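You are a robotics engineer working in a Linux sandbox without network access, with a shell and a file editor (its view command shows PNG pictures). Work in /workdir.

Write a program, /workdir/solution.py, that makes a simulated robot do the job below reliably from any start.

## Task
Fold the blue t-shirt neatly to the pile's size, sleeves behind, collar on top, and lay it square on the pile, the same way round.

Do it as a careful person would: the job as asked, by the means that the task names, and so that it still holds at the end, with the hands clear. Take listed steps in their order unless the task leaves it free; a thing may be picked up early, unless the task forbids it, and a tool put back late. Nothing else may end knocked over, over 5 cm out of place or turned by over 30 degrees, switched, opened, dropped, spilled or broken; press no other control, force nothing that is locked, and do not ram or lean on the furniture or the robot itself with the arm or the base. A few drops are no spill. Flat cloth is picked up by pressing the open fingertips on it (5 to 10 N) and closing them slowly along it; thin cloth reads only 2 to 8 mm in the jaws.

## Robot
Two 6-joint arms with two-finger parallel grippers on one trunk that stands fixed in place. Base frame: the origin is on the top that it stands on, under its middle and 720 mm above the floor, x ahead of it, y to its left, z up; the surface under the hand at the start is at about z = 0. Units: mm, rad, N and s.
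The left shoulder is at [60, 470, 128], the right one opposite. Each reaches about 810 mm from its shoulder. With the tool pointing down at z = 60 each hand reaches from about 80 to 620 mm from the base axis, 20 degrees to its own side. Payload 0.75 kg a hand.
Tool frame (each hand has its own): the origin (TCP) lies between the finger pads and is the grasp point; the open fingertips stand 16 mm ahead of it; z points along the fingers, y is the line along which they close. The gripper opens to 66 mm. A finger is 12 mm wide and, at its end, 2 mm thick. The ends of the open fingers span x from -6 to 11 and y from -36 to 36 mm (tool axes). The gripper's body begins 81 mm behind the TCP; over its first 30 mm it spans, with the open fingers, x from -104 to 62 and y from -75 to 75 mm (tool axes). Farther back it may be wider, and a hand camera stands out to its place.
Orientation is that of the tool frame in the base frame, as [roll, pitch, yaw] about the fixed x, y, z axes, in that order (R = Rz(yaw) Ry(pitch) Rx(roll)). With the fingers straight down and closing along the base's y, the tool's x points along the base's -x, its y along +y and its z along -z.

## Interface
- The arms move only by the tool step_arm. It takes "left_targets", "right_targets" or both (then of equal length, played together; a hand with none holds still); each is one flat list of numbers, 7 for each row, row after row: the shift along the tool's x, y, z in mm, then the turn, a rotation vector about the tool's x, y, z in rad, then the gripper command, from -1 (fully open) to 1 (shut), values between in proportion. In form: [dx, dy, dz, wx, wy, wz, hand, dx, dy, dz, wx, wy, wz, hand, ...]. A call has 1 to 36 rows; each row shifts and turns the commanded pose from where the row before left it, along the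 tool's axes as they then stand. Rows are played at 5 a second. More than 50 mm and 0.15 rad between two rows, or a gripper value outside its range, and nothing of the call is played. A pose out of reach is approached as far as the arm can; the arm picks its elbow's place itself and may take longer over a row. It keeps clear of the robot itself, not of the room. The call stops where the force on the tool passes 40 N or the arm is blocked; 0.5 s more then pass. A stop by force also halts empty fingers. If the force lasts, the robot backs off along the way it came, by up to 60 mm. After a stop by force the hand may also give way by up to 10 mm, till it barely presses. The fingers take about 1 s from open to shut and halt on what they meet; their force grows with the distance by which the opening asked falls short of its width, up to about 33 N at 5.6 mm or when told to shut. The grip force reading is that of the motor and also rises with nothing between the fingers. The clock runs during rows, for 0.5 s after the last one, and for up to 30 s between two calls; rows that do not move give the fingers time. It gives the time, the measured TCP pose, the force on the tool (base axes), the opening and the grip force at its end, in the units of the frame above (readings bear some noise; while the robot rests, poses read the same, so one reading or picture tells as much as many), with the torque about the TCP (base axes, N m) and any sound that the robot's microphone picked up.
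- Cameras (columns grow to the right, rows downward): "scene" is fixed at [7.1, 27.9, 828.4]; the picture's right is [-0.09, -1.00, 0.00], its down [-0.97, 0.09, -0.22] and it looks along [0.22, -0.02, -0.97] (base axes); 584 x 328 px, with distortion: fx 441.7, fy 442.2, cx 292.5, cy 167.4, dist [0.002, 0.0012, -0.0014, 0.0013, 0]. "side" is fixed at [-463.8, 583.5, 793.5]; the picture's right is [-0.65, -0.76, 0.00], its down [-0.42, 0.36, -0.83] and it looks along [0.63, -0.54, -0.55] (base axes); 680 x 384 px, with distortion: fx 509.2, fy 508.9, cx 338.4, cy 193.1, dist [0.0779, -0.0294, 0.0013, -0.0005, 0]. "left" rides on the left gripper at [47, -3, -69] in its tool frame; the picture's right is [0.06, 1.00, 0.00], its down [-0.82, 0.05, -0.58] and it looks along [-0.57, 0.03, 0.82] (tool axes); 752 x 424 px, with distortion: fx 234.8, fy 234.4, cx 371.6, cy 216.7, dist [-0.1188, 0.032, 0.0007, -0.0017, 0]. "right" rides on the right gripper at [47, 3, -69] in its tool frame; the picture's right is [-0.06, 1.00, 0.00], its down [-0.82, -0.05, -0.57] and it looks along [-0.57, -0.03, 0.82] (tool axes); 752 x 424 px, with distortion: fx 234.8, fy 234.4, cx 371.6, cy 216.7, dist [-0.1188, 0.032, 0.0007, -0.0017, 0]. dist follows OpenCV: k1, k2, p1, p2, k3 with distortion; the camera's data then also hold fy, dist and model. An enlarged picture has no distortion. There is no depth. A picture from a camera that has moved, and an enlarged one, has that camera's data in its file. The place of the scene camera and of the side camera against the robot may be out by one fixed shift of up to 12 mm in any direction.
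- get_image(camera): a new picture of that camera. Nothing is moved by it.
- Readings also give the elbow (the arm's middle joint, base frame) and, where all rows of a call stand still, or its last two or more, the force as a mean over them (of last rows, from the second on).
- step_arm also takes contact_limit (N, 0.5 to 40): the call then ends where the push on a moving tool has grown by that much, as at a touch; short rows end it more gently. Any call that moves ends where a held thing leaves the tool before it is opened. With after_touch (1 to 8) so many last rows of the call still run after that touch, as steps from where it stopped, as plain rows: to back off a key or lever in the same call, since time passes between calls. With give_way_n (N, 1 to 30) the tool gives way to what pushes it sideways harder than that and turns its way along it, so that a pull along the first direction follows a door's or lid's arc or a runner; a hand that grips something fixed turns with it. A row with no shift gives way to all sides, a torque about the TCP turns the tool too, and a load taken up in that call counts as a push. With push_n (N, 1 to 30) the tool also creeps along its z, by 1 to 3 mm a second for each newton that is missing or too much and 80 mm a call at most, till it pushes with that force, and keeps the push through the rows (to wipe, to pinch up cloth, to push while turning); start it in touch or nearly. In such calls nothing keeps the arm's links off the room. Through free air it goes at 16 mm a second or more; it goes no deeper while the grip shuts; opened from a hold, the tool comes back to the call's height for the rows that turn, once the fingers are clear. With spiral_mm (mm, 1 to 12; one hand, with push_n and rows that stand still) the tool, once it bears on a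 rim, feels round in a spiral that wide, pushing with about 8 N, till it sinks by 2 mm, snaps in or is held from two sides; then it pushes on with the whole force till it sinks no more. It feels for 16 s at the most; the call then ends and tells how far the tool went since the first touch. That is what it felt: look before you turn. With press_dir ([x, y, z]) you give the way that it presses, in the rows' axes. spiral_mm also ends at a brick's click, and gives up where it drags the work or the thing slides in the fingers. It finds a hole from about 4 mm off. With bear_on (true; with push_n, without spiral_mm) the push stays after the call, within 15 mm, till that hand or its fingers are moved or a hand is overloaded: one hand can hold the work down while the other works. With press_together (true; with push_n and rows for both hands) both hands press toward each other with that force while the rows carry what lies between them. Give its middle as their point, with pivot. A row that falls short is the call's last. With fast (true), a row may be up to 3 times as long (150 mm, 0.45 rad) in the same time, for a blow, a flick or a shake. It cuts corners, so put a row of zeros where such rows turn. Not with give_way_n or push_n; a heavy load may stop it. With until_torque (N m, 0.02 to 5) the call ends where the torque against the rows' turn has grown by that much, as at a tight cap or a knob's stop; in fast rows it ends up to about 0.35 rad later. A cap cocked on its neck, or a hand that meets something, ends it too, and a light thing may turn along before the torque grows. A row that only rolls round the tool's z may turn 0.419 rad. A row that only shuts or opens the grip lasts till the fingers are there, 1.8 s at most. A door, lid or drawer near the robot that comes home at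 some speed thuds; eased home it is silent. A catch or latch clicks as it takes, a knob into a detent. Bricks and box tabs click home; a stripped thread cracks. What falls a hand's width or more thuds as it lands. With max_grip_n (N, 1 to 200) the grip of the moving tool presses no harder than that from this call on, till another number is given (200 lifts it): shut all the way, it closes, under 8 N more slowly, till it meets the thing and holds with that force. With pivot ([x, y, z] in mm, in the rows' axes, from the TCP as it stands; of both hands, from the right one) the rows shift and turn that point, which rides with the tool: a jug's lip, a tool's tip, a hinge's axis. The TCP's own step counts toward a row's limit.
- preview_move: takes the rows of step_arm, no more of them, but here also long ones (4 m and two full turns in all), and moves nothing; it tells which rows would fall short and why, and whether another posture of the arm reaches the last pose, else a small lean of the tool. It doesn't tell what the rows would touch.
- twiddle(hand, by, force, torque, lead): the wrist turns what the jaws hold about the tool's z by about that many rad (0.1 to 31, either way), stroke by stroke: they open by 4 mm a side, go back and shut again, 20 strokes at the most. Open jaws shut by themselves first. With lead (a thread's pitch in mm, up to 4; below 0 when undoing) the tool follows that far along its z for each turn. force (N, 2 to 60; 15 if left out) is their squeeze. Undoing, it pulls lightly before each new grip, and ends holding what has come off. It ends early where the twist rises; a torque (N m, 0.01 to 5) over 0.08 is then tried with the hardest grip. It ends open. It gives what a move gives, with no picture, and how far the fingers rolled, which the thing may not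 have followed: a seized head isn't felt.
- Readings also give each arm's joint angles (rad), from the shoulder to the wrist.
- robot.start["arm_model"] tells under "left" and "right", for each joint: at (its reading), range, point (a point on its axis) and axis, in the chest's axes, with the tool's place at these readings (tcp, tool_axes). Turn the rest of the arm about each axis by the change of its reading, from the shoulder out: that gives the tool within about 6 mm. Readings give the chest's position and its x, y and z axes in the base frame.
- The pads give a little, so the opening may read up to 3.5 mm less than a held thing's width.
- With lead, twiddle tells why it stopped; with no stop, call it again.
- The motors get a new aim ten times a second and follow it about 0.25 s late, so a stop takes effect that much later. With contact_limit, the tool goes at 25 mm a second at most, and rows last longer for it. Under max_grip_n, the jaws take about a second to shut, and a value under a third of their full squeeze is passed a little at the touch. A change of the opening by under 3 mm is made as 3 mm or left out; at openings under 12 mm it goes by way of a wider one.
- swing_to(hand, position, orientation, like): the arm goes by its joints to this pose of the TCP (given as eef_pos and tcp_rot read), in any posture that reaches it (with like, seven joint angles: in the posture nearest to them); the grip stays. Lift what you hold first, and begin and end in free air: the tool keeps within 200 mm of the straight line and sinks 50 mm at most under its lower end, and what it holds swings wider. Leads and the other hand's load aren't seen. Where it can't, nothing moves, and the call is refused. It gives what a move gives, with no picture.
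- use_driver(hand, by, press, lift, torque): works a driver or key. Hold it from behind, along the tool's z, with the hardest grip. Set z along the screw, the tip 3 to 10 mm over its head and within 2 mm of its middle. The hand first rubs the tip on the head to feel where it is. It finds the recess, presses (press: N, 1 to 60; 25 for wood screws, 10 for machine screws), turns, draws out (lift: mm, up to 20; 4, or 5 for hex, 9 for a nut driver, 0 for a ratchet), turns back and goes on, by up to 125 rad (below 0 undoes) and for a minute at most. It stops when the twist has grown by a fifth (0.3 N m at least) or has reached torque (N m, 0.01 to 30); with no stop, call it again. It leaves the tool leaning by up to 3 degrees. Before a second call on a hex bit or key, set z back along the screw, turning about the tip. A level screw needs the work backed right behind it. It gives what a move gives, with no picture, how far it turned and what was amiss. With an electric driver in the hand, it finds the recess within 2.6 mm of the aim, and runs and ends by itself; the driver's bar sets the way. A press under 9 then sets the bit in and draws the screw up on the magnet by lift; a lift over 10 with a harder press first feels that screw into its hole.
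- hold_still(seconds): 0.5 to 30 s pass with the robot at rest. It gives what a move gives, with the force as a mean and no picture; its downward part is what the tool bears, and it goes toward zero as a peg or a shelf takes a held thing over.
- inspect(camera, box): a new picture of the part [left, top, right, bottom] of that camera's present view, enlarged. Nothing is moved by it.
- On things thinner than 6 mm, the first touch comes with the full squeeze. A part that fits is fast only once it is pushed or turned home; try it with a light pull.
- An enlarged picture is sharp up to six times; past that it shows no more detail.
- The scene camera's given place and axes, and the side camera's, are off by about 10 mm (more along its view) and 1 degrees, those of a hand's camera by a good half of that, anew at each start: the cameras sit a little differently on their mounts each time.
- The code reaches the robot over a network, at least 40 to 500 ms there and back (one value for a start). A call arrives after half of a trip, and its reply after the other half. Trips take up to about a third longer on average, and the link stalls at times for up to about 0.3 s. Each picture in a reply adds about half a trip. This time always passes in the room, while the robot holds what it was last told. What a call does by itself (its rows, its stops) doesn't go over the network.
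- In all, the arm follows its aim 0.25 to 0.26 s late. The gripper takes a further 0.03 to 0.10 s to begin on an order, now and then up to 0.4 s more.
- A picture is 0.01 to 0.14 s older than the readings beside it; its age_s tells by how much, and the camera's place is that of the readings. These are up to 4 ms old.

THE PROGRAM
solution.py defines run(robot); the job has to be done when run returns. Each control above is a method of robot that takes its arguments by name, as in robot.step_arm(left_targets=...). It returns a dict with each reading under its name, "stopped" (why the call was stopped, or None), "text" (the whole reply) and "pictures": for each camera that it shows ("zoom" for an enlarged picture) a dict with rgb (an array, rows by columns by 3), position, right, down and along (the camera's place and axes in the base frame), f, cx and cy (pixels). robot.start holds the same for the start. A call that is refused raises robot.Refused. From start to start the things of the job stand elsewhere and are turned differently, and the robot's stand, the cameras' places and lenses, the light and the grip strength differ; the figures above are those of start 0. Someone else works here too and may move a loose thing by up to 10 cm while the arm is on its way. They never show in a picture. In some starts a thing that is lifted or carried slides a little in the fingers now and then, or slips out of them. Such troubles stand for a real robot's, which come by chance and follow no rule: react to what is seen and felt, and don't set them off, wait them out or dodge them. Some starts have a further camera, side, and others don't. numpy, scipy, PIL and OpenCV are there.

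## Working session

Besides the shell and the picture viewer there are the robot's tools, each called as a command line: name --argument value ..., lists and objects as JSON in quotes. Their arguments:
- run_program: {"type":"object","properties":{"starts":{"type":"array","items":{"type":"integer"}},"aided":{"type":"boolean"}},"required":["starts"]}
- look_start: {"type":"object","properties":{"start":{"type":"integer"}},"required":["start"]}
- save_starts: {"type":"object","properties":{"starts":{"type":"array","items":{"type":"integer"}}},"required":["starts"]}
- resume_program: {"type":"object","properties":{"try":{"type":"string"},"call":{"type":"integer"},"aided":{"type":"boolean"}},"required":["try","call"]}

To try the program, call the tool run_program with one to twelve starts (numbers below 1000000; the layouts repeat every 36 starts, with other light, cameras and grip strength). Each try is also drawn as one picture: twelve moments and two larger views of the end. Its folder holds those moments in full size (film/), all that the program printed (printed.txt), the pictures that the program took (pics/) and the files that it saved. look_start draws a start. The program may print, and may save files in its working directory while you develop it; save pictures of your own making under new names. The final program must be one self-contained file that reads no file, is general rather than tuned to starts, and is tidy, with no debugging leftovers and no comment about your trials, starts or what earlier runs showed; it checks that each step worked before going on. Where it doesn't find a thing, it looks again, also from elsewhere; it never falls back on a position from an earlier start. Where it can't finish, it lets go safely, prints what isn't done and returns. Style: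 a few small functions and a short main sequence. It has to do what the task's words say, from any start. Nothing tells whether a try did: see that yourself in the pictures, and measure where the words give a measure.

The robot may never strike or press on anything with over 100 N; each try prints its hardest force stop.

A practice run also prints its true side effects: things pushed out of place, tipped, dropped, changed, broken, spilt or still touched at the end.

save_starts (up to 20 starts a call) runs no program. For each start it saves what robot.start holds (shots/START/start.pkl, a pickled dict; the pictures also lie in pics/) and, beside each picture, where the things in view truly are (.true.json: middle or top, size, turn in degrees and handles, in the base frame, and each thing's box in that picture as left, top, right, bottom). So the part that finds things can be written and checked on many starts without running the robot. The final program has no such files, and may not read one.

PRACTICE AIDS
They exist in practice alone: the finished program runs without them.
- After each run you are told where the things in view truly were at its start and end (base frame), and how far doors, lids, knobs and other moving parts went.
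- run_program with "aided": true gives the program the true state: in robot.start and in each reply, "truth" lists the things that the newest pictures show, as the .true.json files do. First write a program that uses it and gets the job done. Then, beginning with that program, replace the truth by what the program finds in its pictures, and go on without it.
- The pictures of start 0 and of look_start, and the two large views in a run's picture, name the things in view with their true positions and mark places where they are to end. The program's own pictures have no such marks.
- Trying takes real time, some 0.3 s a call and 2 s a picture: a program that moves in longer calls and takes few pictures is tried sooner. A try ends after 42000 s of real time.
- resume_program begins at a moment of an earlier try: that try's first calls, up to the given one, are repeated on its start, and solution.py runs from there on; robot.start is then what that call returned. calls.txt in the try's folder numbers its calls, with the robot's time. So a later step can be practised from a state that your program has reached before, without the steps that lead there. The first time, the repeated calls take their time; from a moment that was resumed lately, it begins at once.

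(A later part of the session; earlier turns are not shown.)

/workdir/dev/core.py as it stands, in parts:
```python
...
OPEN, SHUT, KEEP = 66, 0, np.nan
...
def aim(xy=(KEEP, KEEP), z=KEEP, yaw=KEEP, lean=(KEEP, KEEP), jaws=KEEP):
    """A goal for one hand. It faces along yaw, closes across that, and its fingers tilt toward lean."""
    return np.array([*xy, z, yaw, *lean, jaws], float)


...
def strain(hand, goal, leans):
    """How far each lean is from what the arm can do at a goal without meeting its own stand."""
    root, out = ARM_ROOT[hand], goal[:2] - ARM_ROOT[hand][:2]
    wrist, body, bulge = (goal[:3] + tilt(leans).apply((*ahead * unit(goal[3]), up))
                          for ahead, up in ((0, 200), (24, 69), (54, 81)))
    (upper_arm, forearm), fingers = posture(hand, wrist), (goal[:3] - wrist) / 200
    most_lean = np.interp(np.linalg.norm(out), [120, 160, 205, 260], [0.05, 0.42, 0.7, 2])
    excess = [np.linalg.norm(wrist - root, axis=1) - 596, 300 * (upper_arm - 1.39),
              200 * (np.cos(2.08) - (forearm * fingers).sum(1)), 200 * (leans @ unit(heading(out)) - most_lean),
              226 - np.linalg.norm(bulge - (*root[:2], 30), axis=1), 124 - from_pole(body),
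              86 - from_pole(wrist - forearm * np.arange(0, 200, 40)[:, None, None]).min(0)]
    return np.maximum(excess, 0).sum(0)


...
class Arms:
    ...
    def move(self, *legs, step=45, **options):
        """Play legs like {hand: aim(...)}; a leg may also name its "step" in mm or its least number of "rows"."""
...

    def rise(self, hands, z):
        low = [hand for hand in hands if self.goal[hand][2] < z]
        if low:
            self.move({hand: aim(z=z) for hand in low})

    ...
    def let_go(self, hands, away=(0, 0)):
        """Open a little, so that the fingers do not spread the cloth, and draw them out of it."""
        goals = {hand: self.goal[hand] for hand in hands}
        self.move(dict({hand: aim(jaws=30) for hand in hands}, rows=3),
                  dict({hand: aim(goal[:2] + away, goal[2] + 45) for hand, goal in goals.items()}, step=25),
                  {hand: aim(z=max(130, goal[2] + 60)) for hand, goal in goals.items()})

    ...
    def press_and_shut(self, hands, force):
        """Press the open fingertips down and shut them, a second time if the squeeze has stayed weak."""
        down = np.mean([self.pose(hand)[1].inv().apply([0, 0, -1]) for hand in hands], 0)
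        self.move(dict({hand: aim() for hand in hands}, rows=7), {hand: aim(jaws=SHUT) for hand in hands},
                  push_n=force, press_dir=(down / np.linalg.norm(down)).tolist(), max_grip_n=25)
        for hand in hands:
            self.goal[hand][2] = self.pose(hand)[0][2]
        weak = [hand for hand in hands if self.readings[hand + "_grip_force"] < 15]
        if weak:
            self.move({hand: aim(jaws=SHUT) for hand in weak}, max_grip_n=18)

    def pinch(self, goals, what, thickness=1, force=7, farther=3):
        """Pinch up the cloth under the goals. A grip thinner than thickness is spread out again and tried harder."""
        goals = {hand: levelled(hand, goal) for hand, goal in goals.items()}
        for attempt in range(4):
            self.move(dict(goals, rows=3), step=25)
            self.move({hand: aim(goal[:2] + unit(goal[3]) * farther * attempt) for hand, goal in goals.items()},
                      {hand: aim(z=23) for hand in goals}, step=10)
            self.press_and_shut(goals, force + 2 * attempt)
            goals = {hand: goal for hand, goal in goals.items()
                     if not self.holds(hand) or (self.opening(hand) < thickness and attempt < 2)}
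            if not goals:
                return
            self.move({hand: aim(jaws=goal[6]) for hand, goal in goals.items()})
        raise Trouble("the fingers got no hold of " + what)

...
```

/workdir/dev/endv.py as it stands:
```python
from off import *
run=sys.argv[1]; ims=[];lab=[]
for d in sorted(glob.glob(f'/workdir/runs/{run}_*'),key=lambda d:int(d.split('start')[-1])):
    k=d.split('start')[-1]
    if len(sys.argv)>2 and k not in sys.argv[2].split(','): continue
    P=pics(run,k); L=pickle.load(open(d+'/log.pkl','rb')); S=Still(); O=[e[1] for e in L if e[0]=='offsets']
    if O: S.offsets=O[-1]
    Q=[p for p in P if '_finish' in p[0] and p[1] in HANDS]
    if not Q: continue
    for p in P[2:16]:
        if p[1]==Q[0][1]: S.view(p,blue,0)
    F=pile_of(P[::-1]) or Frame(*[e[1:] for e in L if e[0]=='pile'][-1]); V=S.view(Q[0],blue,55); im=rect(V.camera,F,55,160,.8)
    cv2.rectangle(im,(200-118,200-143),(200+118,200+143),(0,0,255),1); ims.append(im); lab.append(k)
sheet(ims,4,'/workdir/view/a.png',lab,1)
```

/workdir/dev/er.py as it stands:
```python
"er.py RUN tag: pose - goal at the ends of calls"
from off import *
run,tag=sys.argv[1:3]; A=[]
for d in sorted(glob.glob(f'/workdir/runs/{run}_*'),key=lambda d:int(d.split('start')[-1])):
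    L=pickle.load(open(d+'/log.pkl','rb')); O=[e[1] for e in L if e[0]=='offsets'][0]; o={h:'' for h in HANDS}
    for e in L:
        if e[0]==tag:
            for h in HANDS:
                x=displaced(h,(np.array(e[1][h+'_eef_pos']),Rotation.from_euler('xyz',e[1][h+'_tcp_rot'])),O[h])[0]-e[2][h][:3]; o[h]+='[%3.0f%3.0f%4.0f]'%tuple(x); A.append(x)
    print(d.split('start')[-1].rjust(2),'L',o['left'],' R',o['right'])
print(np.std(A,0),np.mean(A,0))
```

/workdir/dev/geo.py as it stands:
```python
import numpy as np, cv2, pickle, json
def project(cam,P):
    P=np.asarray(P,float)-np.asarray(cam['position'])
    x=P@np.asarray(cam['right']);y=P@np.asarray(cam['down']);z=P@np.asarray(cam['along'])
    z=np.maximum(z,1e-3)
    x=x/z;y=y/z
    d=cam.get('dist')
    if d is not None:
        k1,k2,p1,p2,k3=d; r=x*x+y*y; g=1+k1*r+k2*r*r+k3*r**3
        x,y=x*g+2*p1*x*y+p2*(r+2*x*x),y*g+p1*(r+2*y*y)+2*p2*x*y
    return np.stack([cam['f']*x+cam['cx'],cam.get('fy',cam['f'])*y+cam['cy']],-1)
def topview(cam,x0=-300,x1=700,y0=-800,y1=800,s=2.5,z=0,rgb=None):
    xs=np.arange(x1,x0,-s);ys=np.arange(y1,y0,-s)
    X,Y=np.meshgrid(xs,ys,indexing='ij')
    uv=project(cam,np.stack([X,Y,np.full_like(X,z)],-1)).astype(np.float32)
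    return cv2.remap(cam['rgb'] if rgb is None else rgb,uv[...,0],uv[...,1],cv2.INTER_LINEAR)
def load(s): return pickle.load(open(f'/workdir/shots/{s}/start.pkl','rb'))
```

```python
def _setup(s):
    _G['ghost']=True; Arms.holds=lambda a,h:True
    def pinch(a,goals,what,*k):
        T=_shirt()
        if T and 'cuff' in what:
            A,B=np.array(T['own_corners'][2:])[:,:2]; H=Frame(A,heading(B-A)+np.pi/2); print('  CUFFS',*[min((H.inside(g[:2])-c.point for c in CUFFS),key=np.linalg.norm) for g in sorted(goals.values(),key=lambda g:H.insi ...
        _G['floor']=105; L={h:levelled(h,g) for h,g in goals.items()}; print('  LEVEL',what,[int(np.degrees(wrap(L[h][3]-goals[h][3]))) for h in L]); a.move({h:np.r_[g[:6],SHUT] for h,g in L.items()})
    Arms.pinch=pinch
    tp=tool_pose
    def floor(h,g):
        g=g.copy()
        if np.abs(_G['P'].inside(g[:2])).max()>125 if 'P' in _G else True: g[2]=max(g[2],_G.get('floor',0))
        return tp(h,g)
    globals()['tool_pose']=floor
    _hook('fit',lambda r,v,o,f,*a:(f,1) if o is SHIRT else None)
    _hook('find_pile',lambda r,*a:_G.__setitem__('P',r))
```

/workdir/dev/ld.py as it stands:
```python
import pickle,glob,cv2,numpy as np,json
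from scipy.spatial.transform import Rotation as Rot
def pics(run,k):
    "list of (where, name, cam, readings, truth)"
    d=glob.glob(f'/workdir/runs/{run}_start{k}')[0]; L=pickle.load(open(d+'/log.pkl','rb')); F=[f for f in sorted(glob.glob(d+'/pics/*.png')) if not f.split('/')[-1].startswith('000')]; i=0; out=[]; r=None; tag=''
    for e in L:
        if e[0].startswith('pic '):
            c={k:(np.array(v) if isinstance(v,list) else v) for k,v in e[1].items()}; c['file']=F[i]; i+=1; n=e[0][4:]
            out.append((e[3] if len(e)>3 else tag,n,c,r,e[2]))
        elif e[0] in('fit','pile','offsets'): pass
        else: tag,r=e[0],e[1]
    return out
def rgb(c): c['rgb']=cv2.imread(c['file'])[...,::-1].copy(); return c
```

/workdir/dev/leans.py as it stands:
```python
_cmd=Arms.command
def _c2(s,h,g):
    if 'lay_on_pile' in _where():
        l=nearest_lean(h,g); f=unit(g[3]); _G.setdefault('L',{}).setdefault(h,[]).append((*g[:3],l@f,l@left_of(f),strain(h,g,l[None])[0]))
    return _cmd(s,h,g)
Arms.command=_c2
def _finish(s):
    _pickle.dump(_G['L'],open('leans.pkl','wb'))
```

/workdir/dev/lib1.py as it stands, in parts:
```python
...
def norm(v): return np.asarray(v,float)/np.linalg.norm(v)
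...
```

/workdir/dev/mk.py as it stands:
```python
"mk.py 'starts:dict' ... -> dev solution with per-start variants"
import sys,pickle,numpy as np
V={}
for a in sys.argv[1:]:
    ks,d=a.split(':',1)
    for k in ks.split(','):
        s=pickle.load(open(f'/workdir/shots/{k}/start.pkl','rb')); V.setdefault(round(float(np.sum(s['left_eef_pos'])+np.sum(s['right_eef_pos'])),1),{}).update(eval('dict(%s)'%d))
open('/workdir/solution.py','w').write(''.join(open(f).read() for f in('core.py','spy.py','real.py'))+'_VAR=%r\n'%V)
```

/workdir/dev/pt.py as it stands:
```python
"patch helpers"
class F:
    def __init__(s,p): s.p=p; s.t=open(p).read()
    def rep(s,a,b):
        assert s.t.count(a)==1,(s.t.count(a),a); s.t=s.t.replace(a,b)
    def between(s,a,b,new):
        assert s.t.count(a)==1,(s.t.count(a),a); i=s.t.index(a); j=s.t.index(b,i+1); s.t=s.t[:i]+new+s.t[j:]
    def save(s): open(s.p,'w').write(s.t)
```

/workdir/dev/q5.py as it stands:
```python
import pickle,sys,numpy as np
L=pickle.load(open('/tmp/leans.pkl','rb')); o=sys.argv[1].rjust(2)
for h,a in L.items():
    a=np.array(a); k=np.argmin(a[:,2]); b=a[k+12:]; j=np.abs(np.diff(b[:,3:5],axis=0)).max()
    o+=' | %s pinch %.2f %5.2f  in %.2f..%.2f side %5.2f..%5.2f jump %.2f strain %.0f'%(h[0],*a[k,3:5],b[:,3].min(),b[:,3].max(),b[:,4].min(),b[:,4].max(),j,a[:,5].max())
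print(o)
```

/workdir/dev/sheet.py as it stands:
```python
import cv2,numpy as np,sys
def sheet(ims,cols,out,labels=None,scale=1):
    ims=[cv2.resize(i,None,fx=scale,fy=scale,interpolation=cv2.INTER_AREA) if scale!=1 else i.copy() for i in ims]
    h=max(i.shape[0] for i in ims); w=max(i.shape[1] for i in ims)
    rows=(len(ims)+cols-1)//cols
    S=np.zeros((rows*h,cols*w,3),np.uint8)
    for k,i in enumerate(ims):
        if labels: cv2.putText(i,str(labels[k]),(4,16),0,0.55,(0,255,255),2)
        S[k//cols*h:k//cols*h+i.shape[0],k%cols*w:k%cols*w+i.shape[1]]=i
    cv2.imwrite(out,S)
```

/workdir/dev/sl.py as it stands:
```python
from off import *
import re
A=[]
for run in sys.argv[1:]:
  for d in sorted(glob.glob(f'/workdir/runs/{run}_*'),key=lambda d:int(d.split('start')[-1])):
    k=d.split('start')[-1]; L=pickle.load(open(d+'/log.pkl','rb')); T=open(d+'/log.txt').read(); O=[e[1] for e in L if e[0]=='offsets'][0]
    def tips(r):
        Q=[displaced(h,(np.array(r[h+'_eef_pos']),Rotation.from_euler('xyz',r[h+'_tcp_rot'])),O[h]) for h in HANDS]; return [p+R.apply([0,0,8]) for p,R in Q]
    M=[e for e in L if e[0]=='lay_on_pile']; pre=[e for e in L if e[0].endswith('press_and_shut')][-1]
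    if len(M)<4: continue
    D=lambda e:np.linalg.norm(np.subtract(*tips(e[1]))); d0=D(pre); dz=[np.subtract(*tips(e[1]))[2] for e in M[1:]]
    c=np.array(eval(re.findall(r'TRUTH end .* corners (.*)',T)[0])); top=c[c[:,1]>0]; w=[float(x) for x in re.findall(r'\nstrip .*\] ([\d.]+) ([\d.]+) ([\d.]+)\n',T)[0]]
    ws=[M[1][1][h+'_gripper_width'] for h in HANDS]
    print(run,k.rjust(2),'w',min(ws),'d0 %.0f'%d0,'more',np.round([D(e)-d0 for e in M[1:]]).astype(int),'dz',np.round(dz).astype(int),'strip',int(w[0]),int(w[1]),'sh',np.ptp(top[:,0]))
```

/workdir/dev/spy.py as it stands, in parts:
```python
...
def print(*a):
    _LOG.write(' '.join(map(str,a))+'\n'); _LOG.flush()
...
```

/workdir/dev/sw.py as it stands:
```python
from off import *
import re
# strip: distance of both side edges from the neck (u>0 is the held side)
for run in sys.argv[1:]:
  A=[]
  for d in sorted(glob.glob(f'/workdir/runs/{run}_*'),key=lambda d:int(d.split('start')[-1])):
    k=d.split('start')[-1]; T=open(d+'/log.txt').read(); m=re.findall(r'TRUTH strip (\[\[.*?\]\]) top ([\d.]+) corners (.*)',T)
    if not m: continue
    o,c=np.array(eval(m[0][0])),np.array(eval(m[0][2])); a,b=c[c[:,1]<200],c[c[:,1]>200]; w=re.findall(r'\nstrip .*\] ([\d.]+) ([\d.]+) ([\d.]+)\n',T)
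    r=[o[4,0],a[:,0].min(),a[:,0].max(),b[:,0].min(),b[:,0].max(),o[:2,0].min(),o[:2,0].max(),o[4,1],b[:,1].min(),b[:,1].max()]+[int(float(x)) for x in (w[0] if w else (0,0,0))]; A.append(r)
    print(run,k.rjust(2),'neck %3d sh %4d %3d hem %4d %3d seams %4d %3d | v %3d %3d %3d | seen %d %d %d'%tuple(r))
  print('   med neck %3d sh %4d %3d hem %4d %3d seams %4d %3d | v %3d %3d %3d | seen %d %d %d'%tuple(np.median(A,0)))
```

```bash
cd /workdir/dev; cat > q10.py <<'E'
import pickle,numpy as np
from scipy.optimize import minimize
np.set_printoptions(suppress=True,precision=0,linewidth=200)
tcp,R,A,w,Y=pickle.load(open('/tmp/base.pkl','rb'))
k=~np.char.startswith(Y,'joint')&(tcp[:,2]<10); tcp,R,w,A,Y=tcp[k],R[k],w[k],A[k],Y[k]!='ok'; print(len(Y))
c,s=np.cos(A[:,0]),np.sin(A[:,0]); o=np.zeros_like(c); T=np.array([[c,-s,o],[s,c,o],[o,o,o+1]]).transpose(2,0,1)
def clear(q,K,rot,parts=False):
    c=np.array([np.linalg.norm(tcp+R@s[:3]-(T@s[3:6] if rot else s[3:6]),axis=1)-s[6] for s in q.reshape(K,7)])
    return c if parts else -2*np.log(np.exp(-np.clip(c,-200,200)/2).sum(0))
def loss(q,K,rot): 
    c=clear(q,K,rot); return np.logaddexp(0,np.where(Y,c,-c)/2).mean()
for rot in(0,1):
  for init in ([[-54,0,-81,0,0,-50,170]],[[-80,0,-90,0,0,-50,140],[-10,0,-90,0,0,-50,150]],[[-80,0,-90,0,0,-50,140],[0,50,-90,0,0,-50,130],[0,-50,-90,0,0,-50,130]]):
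    K=len(init); r=minimize(loss,np.ravel(init)*1.,args=(K,rot),method='BFGS',options=dict(maxiter=400)); q=r.x; c=clear(q,K,rot)
    print(rot,'loss %.3f'%r.fun,'errs',((c<0)!=Y).sum(),'worst missed',np.sort(c[Y==1])[-6:],'worst false',np.sort(c[Y==0])[:6],np.bincount(clear(q,K,rot,True).argmin(0)[Y==1])); print(q.reshape(K,7))
E
time python3 q10.py
```

```text
1669
0 loss 0.197 errs 106 worst missed [14. 16. 18. 19. 19. 19.] worst false [-15. -15. -14. -11. -11. -10.] [490]
[[ -44.   -2.  -80.  -14.  -49. -148.  270.]]
0 loss 0.197 errs 106 worst missed [14. 16. 18. 19. 19. 19.] worst false [-15. -15. -14. -11. -11. -10.] [  0 490]
[[ -80.    0.  -90.    0.    0.  -50.  140.]
 [ -44.   -2.  -80.  -14.  -49. -148.  270.]]
0 loss 0.107 errs 69 worst missed [ 6.  7.  7. 11. 13. 20.] worst false [-11.  -9.  -8.  -6.  -6.  -5.] [  0 392  98]
[[ -80.    0.  -90.    0.    0.  -50.  140.]
 [ -31.    2.  -47.   -5.  -20.  -87.  188.]
 [ -21.   -4.  -98.  -30.  -69. -439.  510.]]
1 loss 0.223 errs 110 worst missed [15. 17. 19. 20. 21. 31.] worst false [-15. -14. -13. -12. -11.  -9.] [490]
[[ -46.   -6.  -72.  -60.    1. -201.  313.]]
1 loss 0.223 errs 110 worst missed [15. 17. 19. 20. 21. 31.] worst false [-15. -14. -13. -12. -11.  -9.] [  0 490]
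[[ -80.    0.  -90.    0.    0.  -50.  140.]
 [ -46.   -6.  -72.  -60.    1. -201.  313.]]
1 loss 0.127 errs 80 worst missed [ 8.  8.  9.  9. 11. 12.] worst false [-11.  -9.  -9.  -9.  -7.  -6.] [  0 414  76]
[[ -80.    0.  -90.    0.    0.  -50.  140.]
 [ -36.   -1.  -41.  -37.    1. -123.  222.]
 [ -20.   -6.  -78.  -14.  -17. -699.  729.]]
real	0m6.472s
user	0m6.600s
sys	0m0.036s
```

```bash
cd /workdir/dev; cat >> q10.py <<'E'
print('simple')
def cl(q): return np.array([np.linalg.norm(tcp+R@[s[0],0,s[1]]-(0,0,s[2]),axis=1)-s[3] for s in q.reshape(-1,4)])
def lo(q):
    c=-2*np.log(np.exp(-np.clip(cl(q),-200,200)/2).sum(0)); return np.logaddexp(0,np.where(Y,c,-c)/2).mean()
r=minimize(lo,[-31,-47,-87,180,-21,-98,-439,510.],method='BFGS'); c=cl(r.x).min(0); print(r.fun,r.x,((c<0)!=Y).sum(),np.sort(c[Y==1])[-8:],np.sort(c[Y==0])[:6])
f=R[:,:,2]; lean=np.arccos(-f[:,2]); which=cl(r.x).argmin(0); print('lean of 2nd',np.percentile(lean[(which==1)&Y]*100,[0,10,50,100]),'r',np.percentile(np.hypot(*tcp[(which==1)&Y,:2].T),[0,50,90,100]),'radial lean',np.percentile(((f[:,:2]*tcp[:,:2]).sum(1)/np.hypot(*tcp[:,:2].T))[(which==1)&Y]*100,[0,10,50,100]))
E
python3 q10.py | tail -3
```

```text
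simple
0.14166648686281705 [ -37.  -56.  -67.  170.  -17.  -68. -888.  904.] 91 [ 7.  7.  7.  7.  7.  7. 10. 16.] [-11.  -8.  -8.  -8.  -7.  -6.]
lean of 2nd [21. 51. 78. 92.] r [133. 170. 200. 210.] radial lean [-20.  12.  55.  78.]
```

```bash
cd /workdir/dev; cat > /tmp/p.py <<'E'
from pt import F
f=F('core.py')
f.rep("(24, 69), (54, 81)))","(24, 69), (37, 56)))")
f.rep("226 - np.linalg.norm(bulge - (*root[:2], 30), axis=1)","175 - np.linalg.norm(bulge - (*root[:2], 61), axis=1)")
f.rep("""        self.move(dict({hand: aim(jaws=30) for hand in hands}, rows=3),
                  dict({hand""","""        self.move({hand: aim(jaws=30) for hand in hands})
        self.move(dict({hand""")
f.save()
E
PYTHONPATH=. python3 /tmp/p.py; cat core.py spy.py ghost.py leans.py > ../solution.py
for k in 1 2 3 6 7 14 17 22 25 35; do python3 fake.py $k 2>/dev/null; grep -E "CRASH|Not done" -A8 /tmp/log.txt; python3 q5.py $k | sed 's/pinch//g;s/strain/s/g;s/side//g;s/jump/j/g'; done; grep -n "def let_go" -A8 core.py
```

```text
 1 | l  0.74 -0.00  in 0.80..0.94  -0.00.. 0.26 j 0.07 s 0 | r  0.42 -0.00  in 0.44..0.62  -0.00.. 0.01 j 0.02 s 0
 2 | l  0.74 -0.00  in 0.80..1.08  -0.00.. 0.31 j 0.07 s 0 | r  0.42  0.00  in 0.41..0.62  -0.00.. 0.14 j 0.06 s 0
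 3 | l  0.74 -0.00  in 0.80..1.30  -0.00.. 0.73 j 0.25 s 0 | r  0.42 -0.00  in 0.35..0.62  -0.05.. 0.06 j 0.07 s 0
 6 | l  0.74 -0.00  in 0.81..0.98  -0.00.. 0.29 j 0.08 s 0 | r  0.42  0.00  in 0.36..0.62  -0.00.. 0.11 j 0.07 s 0
 7 | l  0.74 -0.00  in 0.79..1.09  -0.05.. 0.34 j 0.08 s 0 | r  0.42  0.00  in 0.44..0.62  -0.00.. 0.14 j 0.13 s 0
14 | l  0.74 -0.00  in 0.81..0.94  -0.15.. 0.29 j 0.08 s 0 | r  0.42  0.00  in 0.44..0.62  -0.00.. 0.07 j 0.05 s 0
17 | l  0.74 -0.00  in 0.79..0.97  -0.14.. 0.25 j 0.08 s 0 | r  0.42  0.00  in 0.44..0.62  -0.00.. 0.01 j 0.02 s 0
22 | l  0.74 -0.00  in 0.82..0.94  -0.02.. 0.29 j 0.06 s 0 | r  0.42  0.00  in 0.45..0.62  -0.00.. 0.08 j 0.05 s 0
25 | l  0.74 -0.00  in 0.75..0.94  -0.30.. 0.29 j 0.10 s 0 | r  0.42  0.00  in 0.44..0.62  -0.00.. 0.30 j 0.13 s 0
35 | l  0.74 -0.00  in 0.80..0.94  -0.00.. 0.23 j 0.07 s 0 | r  0.42 -0.00  in 0.44..0.62  -0.00.. 0.00 j 0.02 s 0
296:    def let_go(self, hands, away=(0, 0)):
297-        """Open a little, so that the fingers do not spread the cloth, and draw them out of it."""
298-        goals = {hand: self.goal[hand] for hand in hands}
299-        self.move({hand: aim(jaws=30) for hand in hands})
300-        self.move(dict({hand: aim(goal[:2] + away, goal[2] + 45) for hand, goal in goals.items()}, step=25),
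301-                  {hand: aim(z=max(130, goal[2] + 60)) for hand, goal in goals.items()})
302-
303-    def put_down(self):
304-        holding = [hand for hand in HANDS if self.goal[hand][6] == SHUT]
```

```bash
cd /workdir/dev; cat > /tmp/p.py <<'E'
from pt import F
f=F('core.py')
f.rep("    def rise(self",'''    def set_jaws(self, openings, **options):
        """Move the fingers in a row of their own, which lasts till they are there."""
        self.move({hand: aim() for hand in openings}, {hand: aim(jaws=jaws) for hand, jaws in openings.items()}, **options)

    def rise(self''')
f.rep("        self.move({hand: aim(jaws=30) for hand in hands})\n","        self.set_jaws(dict.fromkeys(hands, 30))\n")
f.rep("self.move({hand: aim(jaws=SHUT) for hand in weak}, max_grip_n=18)","self.set_jaws(dict.fromkeys(weak, SHUT), max_grip_n=18)")
f.rep("self.move({hand: aim(jaws=goal[6]) for hand, goal in goals.items()})","self.set_jaws({hand: goal[6] for hand, goal in goals.items()})")
f.save()
E
PYTHONPATH=. python3 /tmp/p.py; cp core.py core_v4.py; python3 mk.py '1,23,25,5,29,4:MORE=.35'; python3 fake.py 23; grep -E "CRASH|Not done|VARIANT" -A3 /tmp/log.txt | head
```

```text
VARIANT {'MORE': 0.35}
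1 park wall 0 clock 3.1 
    l cmd [213. 370. 319.] off [0. 0. 0.] rot [ 0.  0. -0.] tilt 13 cross -0 F [-0.5, 0.1, -0.3] w 66.0 gf 0
    r cmd [ 213. -371.  319.] off [ 0. -0.  0.] rot [0. 0. 0.] tilt 13 cross 0 F [0.1, 0.4, 0.2] w 66.0 gf 0
solution.py:423: RuntimeWarning: invalid value encountered in cast
  cv2.fillPoly(self.clear, [np.int32(tip + finger * (side, 1))], 0)
```

run_program --starts '[1,23,25,5,29,4,7,12,16,20,33,26]' --aided true

```text
start 1: the program ran to its end; ended at 196 s after 126 calls; force stops 0; side effects: none; picture: runs/026_start1/film.png
truly, at the start (base frame, mm): blue t-shirt middle [262.0, 71.0, 25.0], its own corners (two of the hem, then the upper outer ends) [[223.0, 80.0, 2.0], [270.0, 37.0, 39.0], [299.0, -32.0, 18.0], [197.0, 168.0, 1.0]], the middle of its top edge [388.0, 35.0, 5.0], 22% lying open; folded t-shirt middle [222.0, -250.0, 31.0], turned -65.0 degrees; folded t-shirt middle [229.0, -244.0, 10.0], turned -68.0 degrees
truly, at the end (base frame, mm): blue t-shirt middle [212.0, -260.0, 58.0], its own corners (two of the hem, then the upper outer ends) [[280.0, -194.0, 61.0], [289.0, -255.0, 52.0], [284.0, -253.0, 68.0], [261.0, -252.0, 68.0]], the middle of its top edge [314.0, -218.0, 43.0], 27% lying open; folded t-shirt middle [222.0, -250.0, 31.0], turned -65.0 degrees; folded t-shirt middle [229.0, -244.0, 10.0], turned -68.0 degrees

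start 23: the program ran to its end; ended at 211 s after 129 calls; force stops 0; side effects: none; picture: runs/026_start23/film.png
truly, at the start (base frame, mm): blue t-shirt middle [205.0, 48.0, 25.0], its own corners (two of the hem, then the upper outer ends) [[167.0, 62.0, 2.0], [208.0, 14.0, 39.0], [229.0, -58.0, 18.0], [152.0, 152.0, 1.0]], the middle of its top edge [326.0, -3.0, 5.0], 22% lying open; folded t-shirt middle [72.0, -210.0, 31.0], turned -106.0 degrees; folded t-shirt middle [81.0, -210.0, 10.0], turned -109.0 degrees
truly, at the end (base frame, mm): blue t-shirt middle [55.0, -206.0, 56.0], its own corners (two of the hem, then the upper outer ends) [[155.0, -193.0, 50.0], [118.0, -272.0, 58.0], [130.0, -219.0, 55.0], [97.0, -214.0, 48.0]], the middle of its top edge [166.0, -229.0, 43.0], 29% lying open; folded t-shirt middle [71.0, -210.0, 31.0], turned -106.0 degrees; folded t-shirt middle [81.0, -210.0, 10.0], turned -109.0 degrees

start 25: the program ran to its end; ended at 189 s after 126 calls; force stops 0; side effects: none; picture: runs/026_start25/film.png
truly, at the start (base frame, mm): blue t-shirt middle [175.0, 124.0, 25.0], its own corners (two of the hem, then the upper outer ends) [[142.0, 148.0, 2.0], [167.0, 90.0, 39.0], [165.0, 15.0, 18.0], [155.0, 239.0, 1.0]], the middle of its top edge [274.0, 39.0, 5.0], 23% lying open; folded t-shirt middle [175.0, -244.0, 31.0], turned -56.0 degrees; folded t-shirt middle [180.0, -239.0, 10.0], turned -58.0 degrees
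truly, at the end (base frame, mm): blue t-shirt middle [166.0, -255.0, 56.0], its own corners (two of the hem, then the upper outer ends) [[217.0, -164.0, 48.0], [250.0, -237.0, 52.0], [237.0, -227.0, 68.0], [188.0, -242.0, 62.0]], the middle of its top edge [253.0, -183.0, 47.0], 30% lying open; folded t-shirt middle [173.0, -245.0, 31.0], turned -56.0 degrees; folded t-shirt middle [179.0, -239.0, 10.0], turned -59.0 degrees

start 5: the program ran to its end; ended at 212 s after 130 calls; force stops 0; side effects: none; picture: runs/026_start5/film.png
truly, at the start (base frame, mm): blue t-shirt middle [161.0, -160.0, 25.0], its own corners (two of the hem, then the upper outer ends) [[201.0, -168.0, 2.0], [153.0, -126.0, 39.0], [122.0, -58.0, 18.0], [229.0, -255.0, 1.0]], the middle of its top edge [34.0, -127.0, 5.0], 23% lying open; folded t-shirt middle [140.0, 219.0, 31.0], turned 62.0 degrees
truly, at the end (base frame, mm): blue t-shirt middle [153.0, 211.0, 56.0], its own corners (two of the hem, then the upper outer ends) [[70.0, 217.0, 53.0], [102.0, 307.0, 63.0], [102.0, 294.0, 63.0], [107.0, 242.0, 46.0]], the middle of its top edge [43.0, 255.0, 56.0], 29% lying open; folded t-shirt middle [140.0, 219.0, 31.0], turned 62.0 degrees; folded t-shirt middle [132.0, 216.0, 10.0], turned 59.0 degrees

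start 29: the program ran to its end; ended at 196 s after 128 calls; force stops 0; side effects: none; picture: runs/026_start29/film.png
truly, at the start (base frame, mm): blue t-shirt middle [203.0, -7.0, 25.0], its own corners (two of the hem, then the upper outer ends) [[240.0, -23.0, 2.0], [202.0, 28.0, 39.0], [186.0, 101.0, 18.0], [249.0, -114.0, 1.0]], the middle of its top edge [86.0, 52.0, 5.0], 23% lying open; folded t-shirt middle [243.0, 286.0, 31.0], turned 114.0 degrees; folded t-shirt middle [235.0, 279.0, 10.0], turned 112.0 degrees
truly, at the end (base frame, mm): blue t-shirt middle [256.0, 286.0, 57.0], its own corners (two of the hem, then the upper outer ends) [[204.0, 210.0, 51.0], [157.0, 308.0, 53.0], [183.0, 277.0, 48.0], [213.0, 271.0, 62.0]], the middle of its top edge [156.0, 231.0, 43.0], 27% lying open; folded t-shirt middle [243.0, 286.0, 31.0], turned 114.0 degrees; folded t-shirt middle [235.0, 279.0, 10.0], turned 112.0 degrees

start 4: the program ran to its end; ended at 208 s after 129 calls; force stops 0; side effects: none; picture: runs/026_start4/film.png
truly, at the start (base frame, mm): blue t-shirt middle [202.0, -61.0, 25.0], its own corners (two of the hem, then the upper outer ends) [[240.0, -75.0, 2.0], [199.0, -27.0, 39.0], [178.0, 46.0, 18.0], [255.0, -166.0, 1.0]], the middle of its top edge [82.0, -9.0, 5.0], 22% lying open; folded t-shirt middle [163.0, 210.0, 31.0], turned 91.0 degrees
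truly, at the end (base frame, mm): blue t-shirt middle [169.0, 211.0, 56.0], its own corners (two of the hem, then the upper outer ends) [[84.0, 137.0, 47.0], [89.0, 259.0, 60.0], [97.0, 257.0, 69.0], [109.0, 225.0, 66.0]], the middle of its top edge [55.0, 212.0, 44.0], 30% lying open; folded t-shirt middle [163.0, 210.0, 31.0], turned 91.0 degrees; folded t-shirt middle [153.0, 206.0, 10.0], turned 88.0 degrees

start 7: the program ran to its end; ended at 203 s after 126 calls; force stops 0; side effects: none; picture: runs/026_start7/film.png
truly, at the start (base frame, mm): blue t-shirt middle [247.0, 34.0, 25.0], its own corners (two of the hem, then the upper outer ends) [[206.0, 35.0, 2.0], [260.0, 2.0, 39.0], [302.0, -60.0, 18.0], [164.0, 117.0, 1.0]], the middle of its top edge [377.0, 22.0, 5.0], 22% lying open; folded t-shirt middle [250.0, -294.0, 31.0], turned -67.0 degrees; folded t-shirt middle [258.0, -287.0, 10.0], turned -69.0 degrees
truly, at the end (base frame, mm): blue t-shirt middle [245.0, -326.0, 52.0], its own corners (two of the hem, then the upper outer ends) [[315.0, -218.0, 46.0], [348.0, -355.0, 4.0], [315.0, -321.0, 57.0], [323.0, -293.0, 55.0]], the middle of its top edge [341.0, -280.0, 43.0], 28% lying open; folded t-shirt middle [250.0, -294.0, 31.0], turned -67.0 degrees; folded t-shirt middle [258.0, -287.0, 10.0], turned -69.0 degrees

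start 12: the program ran to its end; ended at 206 s after 126 calls; force stops 0; side effects: none; picture: runs/026_start12/film.png
truly, at the start (base frame, mm): blue t-shirt middle [253.0, 76.0, 25.0], its own corners (two of the hem, then the upper outer ends) [[213.0, 73.0, 2.0], [270.0, 45.0, 39.0], [318.0, -13.0, 18.0], [164.0, 151.0, 1.0]], the middle of its top edge [385.0, 76.0, 5.0], 23% lying open; folded t-shirt middle [144.0, -208.0, 31.0], turned -112.0 degrees; folded t-shirt middle [153.0, -204.0, 10.0], turned -115.0 degrees
truly, at the end (base frame, mm): blue t-shirt middle [130.0, -207.0, 56.0], its own corners (two of the hem, then the upper outer ends) [[224.0, -210.0, 51.0], [184.0, -308.0, 51.0], [186.0, -214.0, 69.0], [169.0, -241.0, 56.0]], the middle of its top edge [235.0, -250.0, 43.0], 30% lying open; folded t-shirt middle [144.0, -208.0, 31.0], turned -112.0 degrees; folded t-shirt middle [153.0, -204.0, 10.0], turned -115.0 degrees

start 16: the program ran to its end; ended at 214 s after 126 calls; force stops 0; side effects: none; picture: runs/026_start16/film.png
truly, at the start (base frame, mm): blue t-shirt middle [158.0, 108.0, 25.0], its own corners (two of the hem, then the upper outer ends) [[118.0, 107.0, 2.0], [174.0, 77.0, 39.0], [218.0, 16.0, 18.0], [73.0, 187.0, 1.0]], the middle of its top edge [289.0, 101.0, 5.0], 22% lying open; folded t-shirt middle [221.0, -233.0, 31.0], turned -109.0 degrees; folded t-shirt middle [230.0, -231.0, 10.0], turned -111.0 degrees
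truly, at the end (base frame, mm): blue t-shirt middle [210.0, -234.0, 57.0], its own corners (two of the hem, then the upper outer ends) [[300.0, -216.0, 51.0], [264.0, -300.0, 51.0], [250.0, -284.0, 73.0], [257.0, -263.0, 68.0]], the middle of its top edge [312.0, -282.0, 44.0], 30% lying open; folded t-shirt middle [221.0, -233.0, 31.0], turned -109.0 degrees; folded t-shirt middle [230.0, -231.0, 10.0], turned -111.0 degrees

start 20: the program ran to its end; ended at 203 s after 129 calls; force stops 0; side effects: none; picture: runs/026_start20/film.png
truly, at the start (base frame, mm): blue t-shirt middle [230.0, -15.0, 25.0], its own corners (two of the hem, then the upper outer ends) [[266.0, -33.0, 2.0], [231.0, 20.0, 39.0], [221.0, 94.0, 18.0], [269.0, -125.0, 1.0]], the middle of its top edge [117.0, 52.0, 5.0], 23% lying open; folded t-shirt middle [230.0, 285.0, 31.0], turned 103.0 degrees; folded t-shirt middle [220.0, 273.0, 10.0], turned 101.0 degrees
truly, at the end (base frame, mm): blue t-shirt middle [243.0, 294.0, 55.0], its own corners (two of the hem, then the upper outer ends) [[190.0, 252.0, 59.0], [136.0, 358.0, 56.0], [161.0, 348.0, 56.0], [184.0, 276.0, 47.0]], the middle of its top edge [131.0, 255.0, 43.0], 31% lying open; folded t-shirt middle [230.0, 285.0, 31.0], turned 103.0 degrees; folded t-shirt middle [220.0, 273.0, 10.0], turned 101.0 degrees

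start 33: the program ran to its end; ended at 213 s after 126 calls; force stops 0; side effects: none; picture: runs/026_start33/film.png
truly, at the start (base frame, mm): blue t-shirt middle [159.0, -124.0, 25.0], its own corners (two of the hem, then the upper outer ends) [[199.0, -128.0, 2.0], [148.0, -90.0, 38.0], [113.0, -26.0, 16.0], [234.0, -213.0, 1.0]], the middle of its top edge [30.0, -100.0, 5.0], 22% lying open
truly, at the end (base frame, mm): blue t-shirt middle [89.0, 205.0, 52.0], its own corners (two of the hem, then the upper outer ends) [[-27.0, 163.0, 48.0], [69.0, 341.0, 51.0], [64.0, 331.0, 58.0], [35.0, 215.0, 49.0]], the middle of its top edge [-24.0, 246.0, 43.0], 33% lying open; folded t-shirt middle [81.0, 218.0, 31.0], turned 62.0 degrees; folded t-shirt middle [72.0, 215.0, 10.0], turned 59.0 degrees

start 26: the program ran to its end; ended at 239 s after 127 calls; force stops 0; side effects: none; picture: runs/026_start26/film.png
truly, at the start (base frame, mm): blue t-shirt middle [175.0, -92.0, 25.0], its own corners (two of the hem, then the upper outer ends) [[206.0, -119.0, 2.0], [185.0, -59.0, 39.0], [193.0, 16.0, 18.0], [186.0, -209.0, 1.0]], the middle of its top edge [82.0, 0.0, 5.0], 22% lying open; folded t-shirt middle [235.0, 181.0, 31.0], turned 83.0 degrees; folded t-shirt middle [225.0, 184.0, 10.0], turned 81.0 degrees
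truly, at the end (base frame, mm): blue t-shirt middle [241.0, 177.0, 53.0], its own corners (two of the hem, then the upper outer ends) [[140.0, 130.0, 52.0], [172.0, 255.0, 59.0], [185.0, 230.0, 60.0], [180.0, 196.0, 55.0]], the middle of its top edge [124.0, 187.0, 43.0], 31% lying open; folded t-shirt middle [235.0, 181.0, 31.0], turned 83.0 degrees; folded t-shirt middle [225.0, 184.0, 10.0], turned 81.0 degrees
```

```bash
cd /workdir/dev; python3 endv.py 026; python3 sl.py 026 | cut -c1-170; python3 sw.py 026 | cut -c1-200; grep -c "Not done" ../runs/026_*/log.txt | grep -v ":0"
```

```text
026  1 w 5.7 d0 107 more [8 8 7 7 6 3 0] dz [ 5 -2  3  3  1  0  3] strip 146 187 sh 175
026  4 w 5.8 d0 107 more [ 7  9  8 11  8  6  1] dz [-3 -1 -3 -2 -7 -3 -4] strip 204 199 sh 213
026  5 w 5.9 d0 110 more [5 7 6 6 8 4 5 3] dz [ 1  0  5 -8 -5 -3 -6 -2] strip 198 188 sh 211
026  7 w 3.6 d0 101 more [18 16 17 17 14 12 11] dz [4 5 2 2 2 6 0] strip 185 110 sh 205
026 12 w 5.5 d0 106 more [ 3  3  4  9 11 11 10] dz [1 8 5 4 0 1 3] strip 184 182 sh 200
026 16 w 5.9 d0 106 more [ 3  3  6  7  9 11  9] dz [6 8 3 2 2 2 4] strip 187 185 sh 191
026 20 w 5.8 d0 109 more [10 10 11 11 10  7  3] dz [-4 -2  1 -5 -3 -2 -3] strip 198 192 sh 187
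026 23 w 5.9 d0 109 more [4 6 6 8 7 5 5] dz [-2  5  1  2 10 -1 -1] strip 187 187 sh 207
026 25 w 5.2 d0 105 more [12 10 10 10  8  7  5] dz [4 1 1 2 1 2 2] strip 190 189 sh 210
026 26 w 5.8 d0 108 more [12 11 10 11  8  6  1] dz [-6  3 -3 -4  0 -3 -4] strip 199 192 sh 218
026 29 w 5.9 d0 108 more [ 9  9 11 11  8  7  4] dz [-3 -2 -2 -4 -5  1 -9] strip 167 182 sh 178
026 33 w 4.3 d0 109 more [6 6 7 8 7 6 6] dz [-2 -7  2 -4 -5 -1 -6] strip 201 200 sh 225
026  1 neck   2 sh  -87  87 hem  -87  94 seams  -31  46 | v   8 423 433 | seen 146 187 182
026  4 neck   6 sh  -77 103 hem -100 110 seams  -66  53 | v   8 417 430 | seen 204 199 203
026  5 neck  12 sh  -81 105 hem  -95  98 seams  -47  56 | v   3 421 428 | seen 198 188 195
026  7 neck   6 sh  -81  93 hem  -83 100 seams  -27  77 | v  14 426 434 | seen 185 110 185
026 12 neck   1 sh  -82  95 hem  -80 106 seams  -13  62 | v  11 431 438 | seen 184 182 187
026 16 neck   0 sh  -79  95 hem  -97 101 seams  -39  53 | v   7 428 435 | seen 187 185 196
026 20 neck   4 sh  -76  91 hem -105  84 seams  -71  17 | v   6 427 432 | seen 198 192 191
026 23 neck   8 sh  -80 100 hem  -88 105 seams  -30  60 | v  14 430 439 | seen 187 187 199
026 25 neck   3 sh  -75  98 hem  -85 104 seams  -42  50 | v   9 425 432 | seen 190 189 189
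026 26 neck  12 sh  -87  89 hem  -87  93 seams  -42  50 | v   5 428 431 | seen 199 192 187
026 29 neck  -1 sh  -51  94 hem -102  71 seams  -44  37 | v   4 423 425 | seen 167 182 191
026 33 neck  22 sh  -76 104 hem  -80 103 seams  -31  63 | v   2 423 423 | seen 201 200 195
   med neck   5 sh  -79  95 hem  -87 100 seams  -40  53 | v   7 425 432 | seen 188 187 191
```

View /workdir/view/a.png

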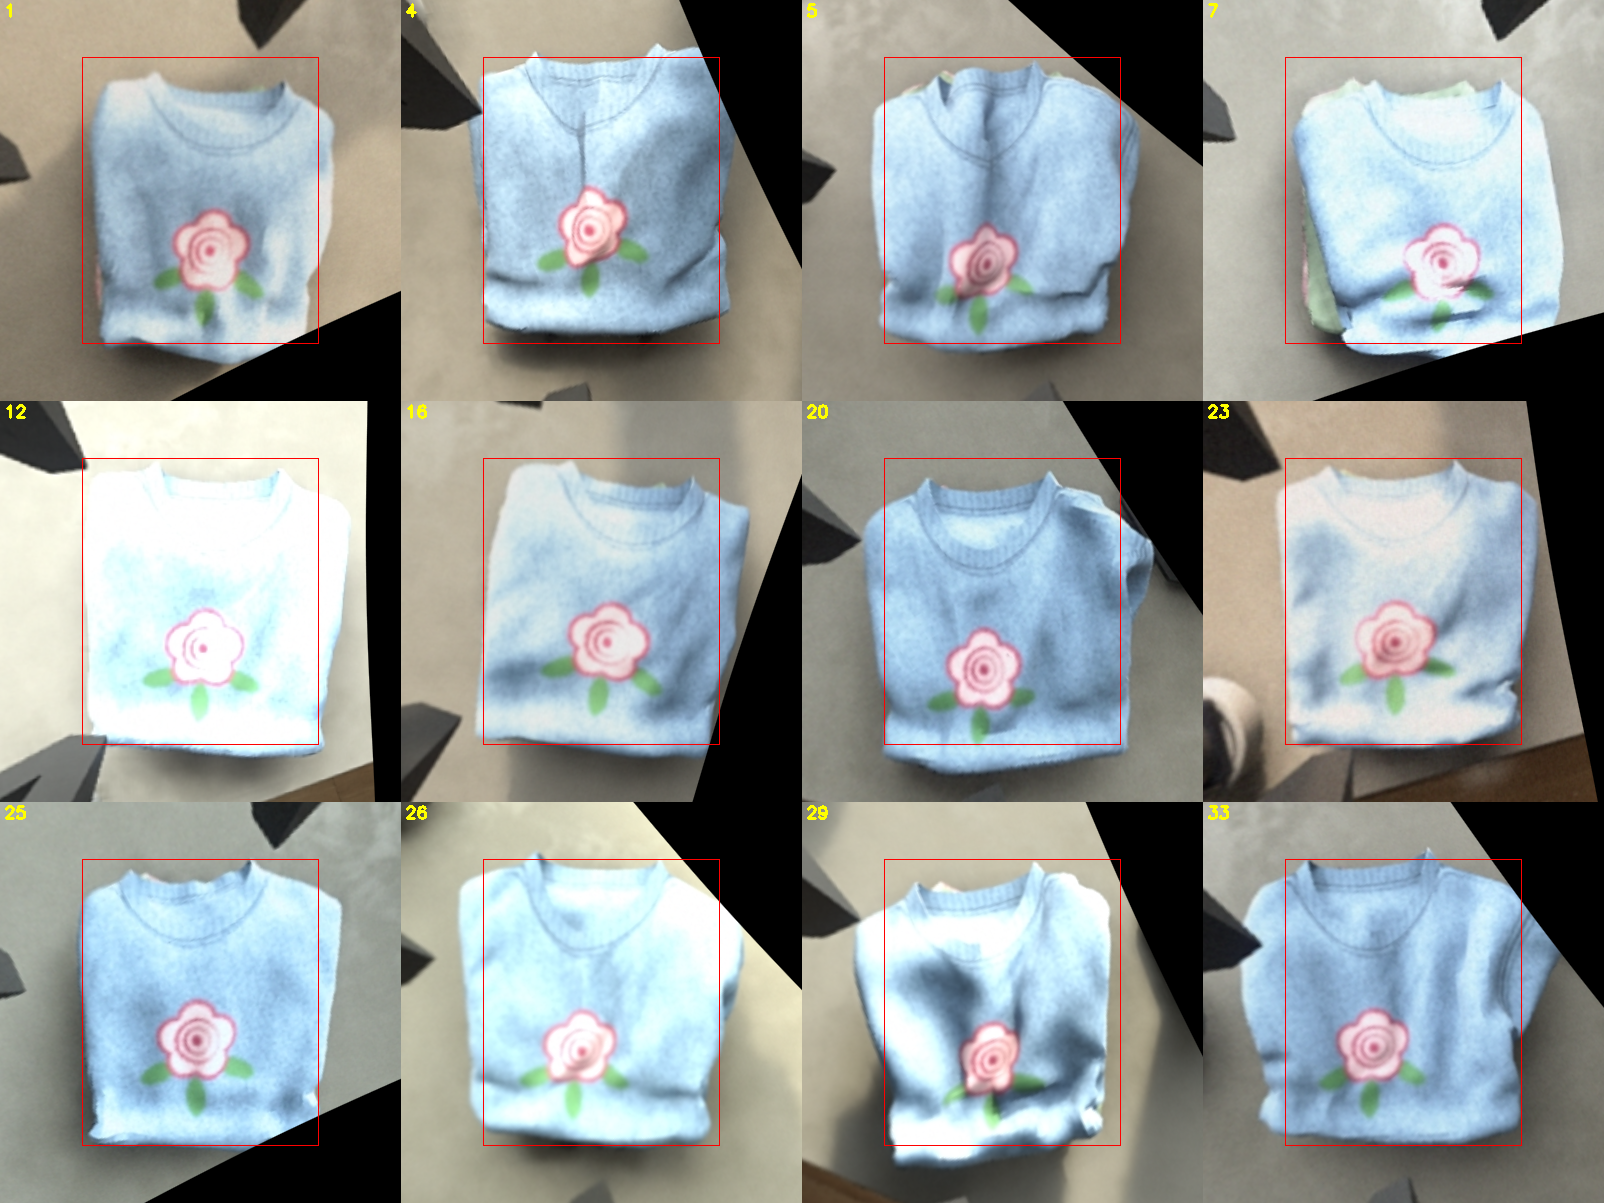

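```bash
cd /workdir/dev; cat stv.py; cat off.py; python3 stv.py 026 2
```

```text
from off import *
# stv.py run stage [starts]: rectified scene views after a stage
run,stage=sys.argv[1:3]; ims=[];lab=[]
for d in sorted(glob.glob(f'/workdir/runs/{run}_*'),key=lambda d:int(d.split('start')[-1])):
    k=d.split('start')[-1]
    if len(sys.argv)>3 and k not in sys.argv[3].split(','): continue
    P=[p for p in pics(run,k) if p[1]=='scene' and '_tell' in p[0]]; p=P[int(stage)]; t=[t for t in p[4] if 'blue' in t['name']][0]
    hem=np.mean(t['own_corners'][:2],0)[:2]; neck=np.array(t['neck'][:2]); F=Frame(t['centre'][:2],heading(neck-hem))
    im=rect(rgb(p[2]),F,8,270 if stage<'2' else 240,1.35 if stage<'2' else .8); ims.append(im if stage<'2' else im[:,150:-150]); lab.append(k)
sheet(ims,4 if stage<'2' else 6,'/workdir/view/a.png',lab,1 if stage<'2' else .88)
"offline helpers: a stand-in for Arms that serves saved pictures"
import json,pickle,glob,time,sys
exec(open('/workdir/dev/core.py').read())
from ld import pics,rgb
from geo import load
from sheet import sheet
np.set_printoptions(suppress=True,precision=1,linewidth=200)
class Still(Arms):
    "serves saved pictures: s.view(p,colour,z)"
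    def __init__(s): s.robot=s; s.offsets={h:np.zeros(8) for h in HANDS}; s.mounts={h:[] for h in HANDS}
    def get_image(s,camera): return {'pictures':{camera:s.cam}}
    def view(s,p,colour,z): s.cam=rgb(p[2]); s.readings=p[3]; return View(s,p[1],colour,z)
def things(k): return json.load(open(f'/workdir/shots/{k}/pics/000_scene.true.json'))['things']
def true_heap(k):
    t=[t for t in things(k) if 'blue' in t['name']][0]; A,B=np.array(t['own_corners'][2:])[:,:2]; return Frame(A,heading(B-A)+np.pi/2)
def true_pile(k):
    T=sorted([t for t in things(k%36) if 'folded' in t['name']],key=lambda t:-t['centre'][2])
    if T and T[0]['centre'][2]>25: return Frame(T[0]['centre'][:2],np.radians(T[0]['yaw']+90))
def pile_of(P):
    for p in P:
        T=sorted([t for t in p[4] or [] if 'folded' in t['name']],key=lambda t:-t['centre'][2])
        if T and T[0]['centre'][2]>25: return Frame(T[0]['centre'][:2],np.radians(T[0]['yaw']+90))
def rect(c,F,z,half=150,cell=1):
    xy=F.at(square(half,cell)*(1,-1)); px=project(c,np.concatenate([xy,np.full_like(xy[...,:1],z)],-1)).astype(np.float32)
    return cv2.remap(c['rgb'][...,::-1],px,None,cv2.INTER_LINEAR)
```

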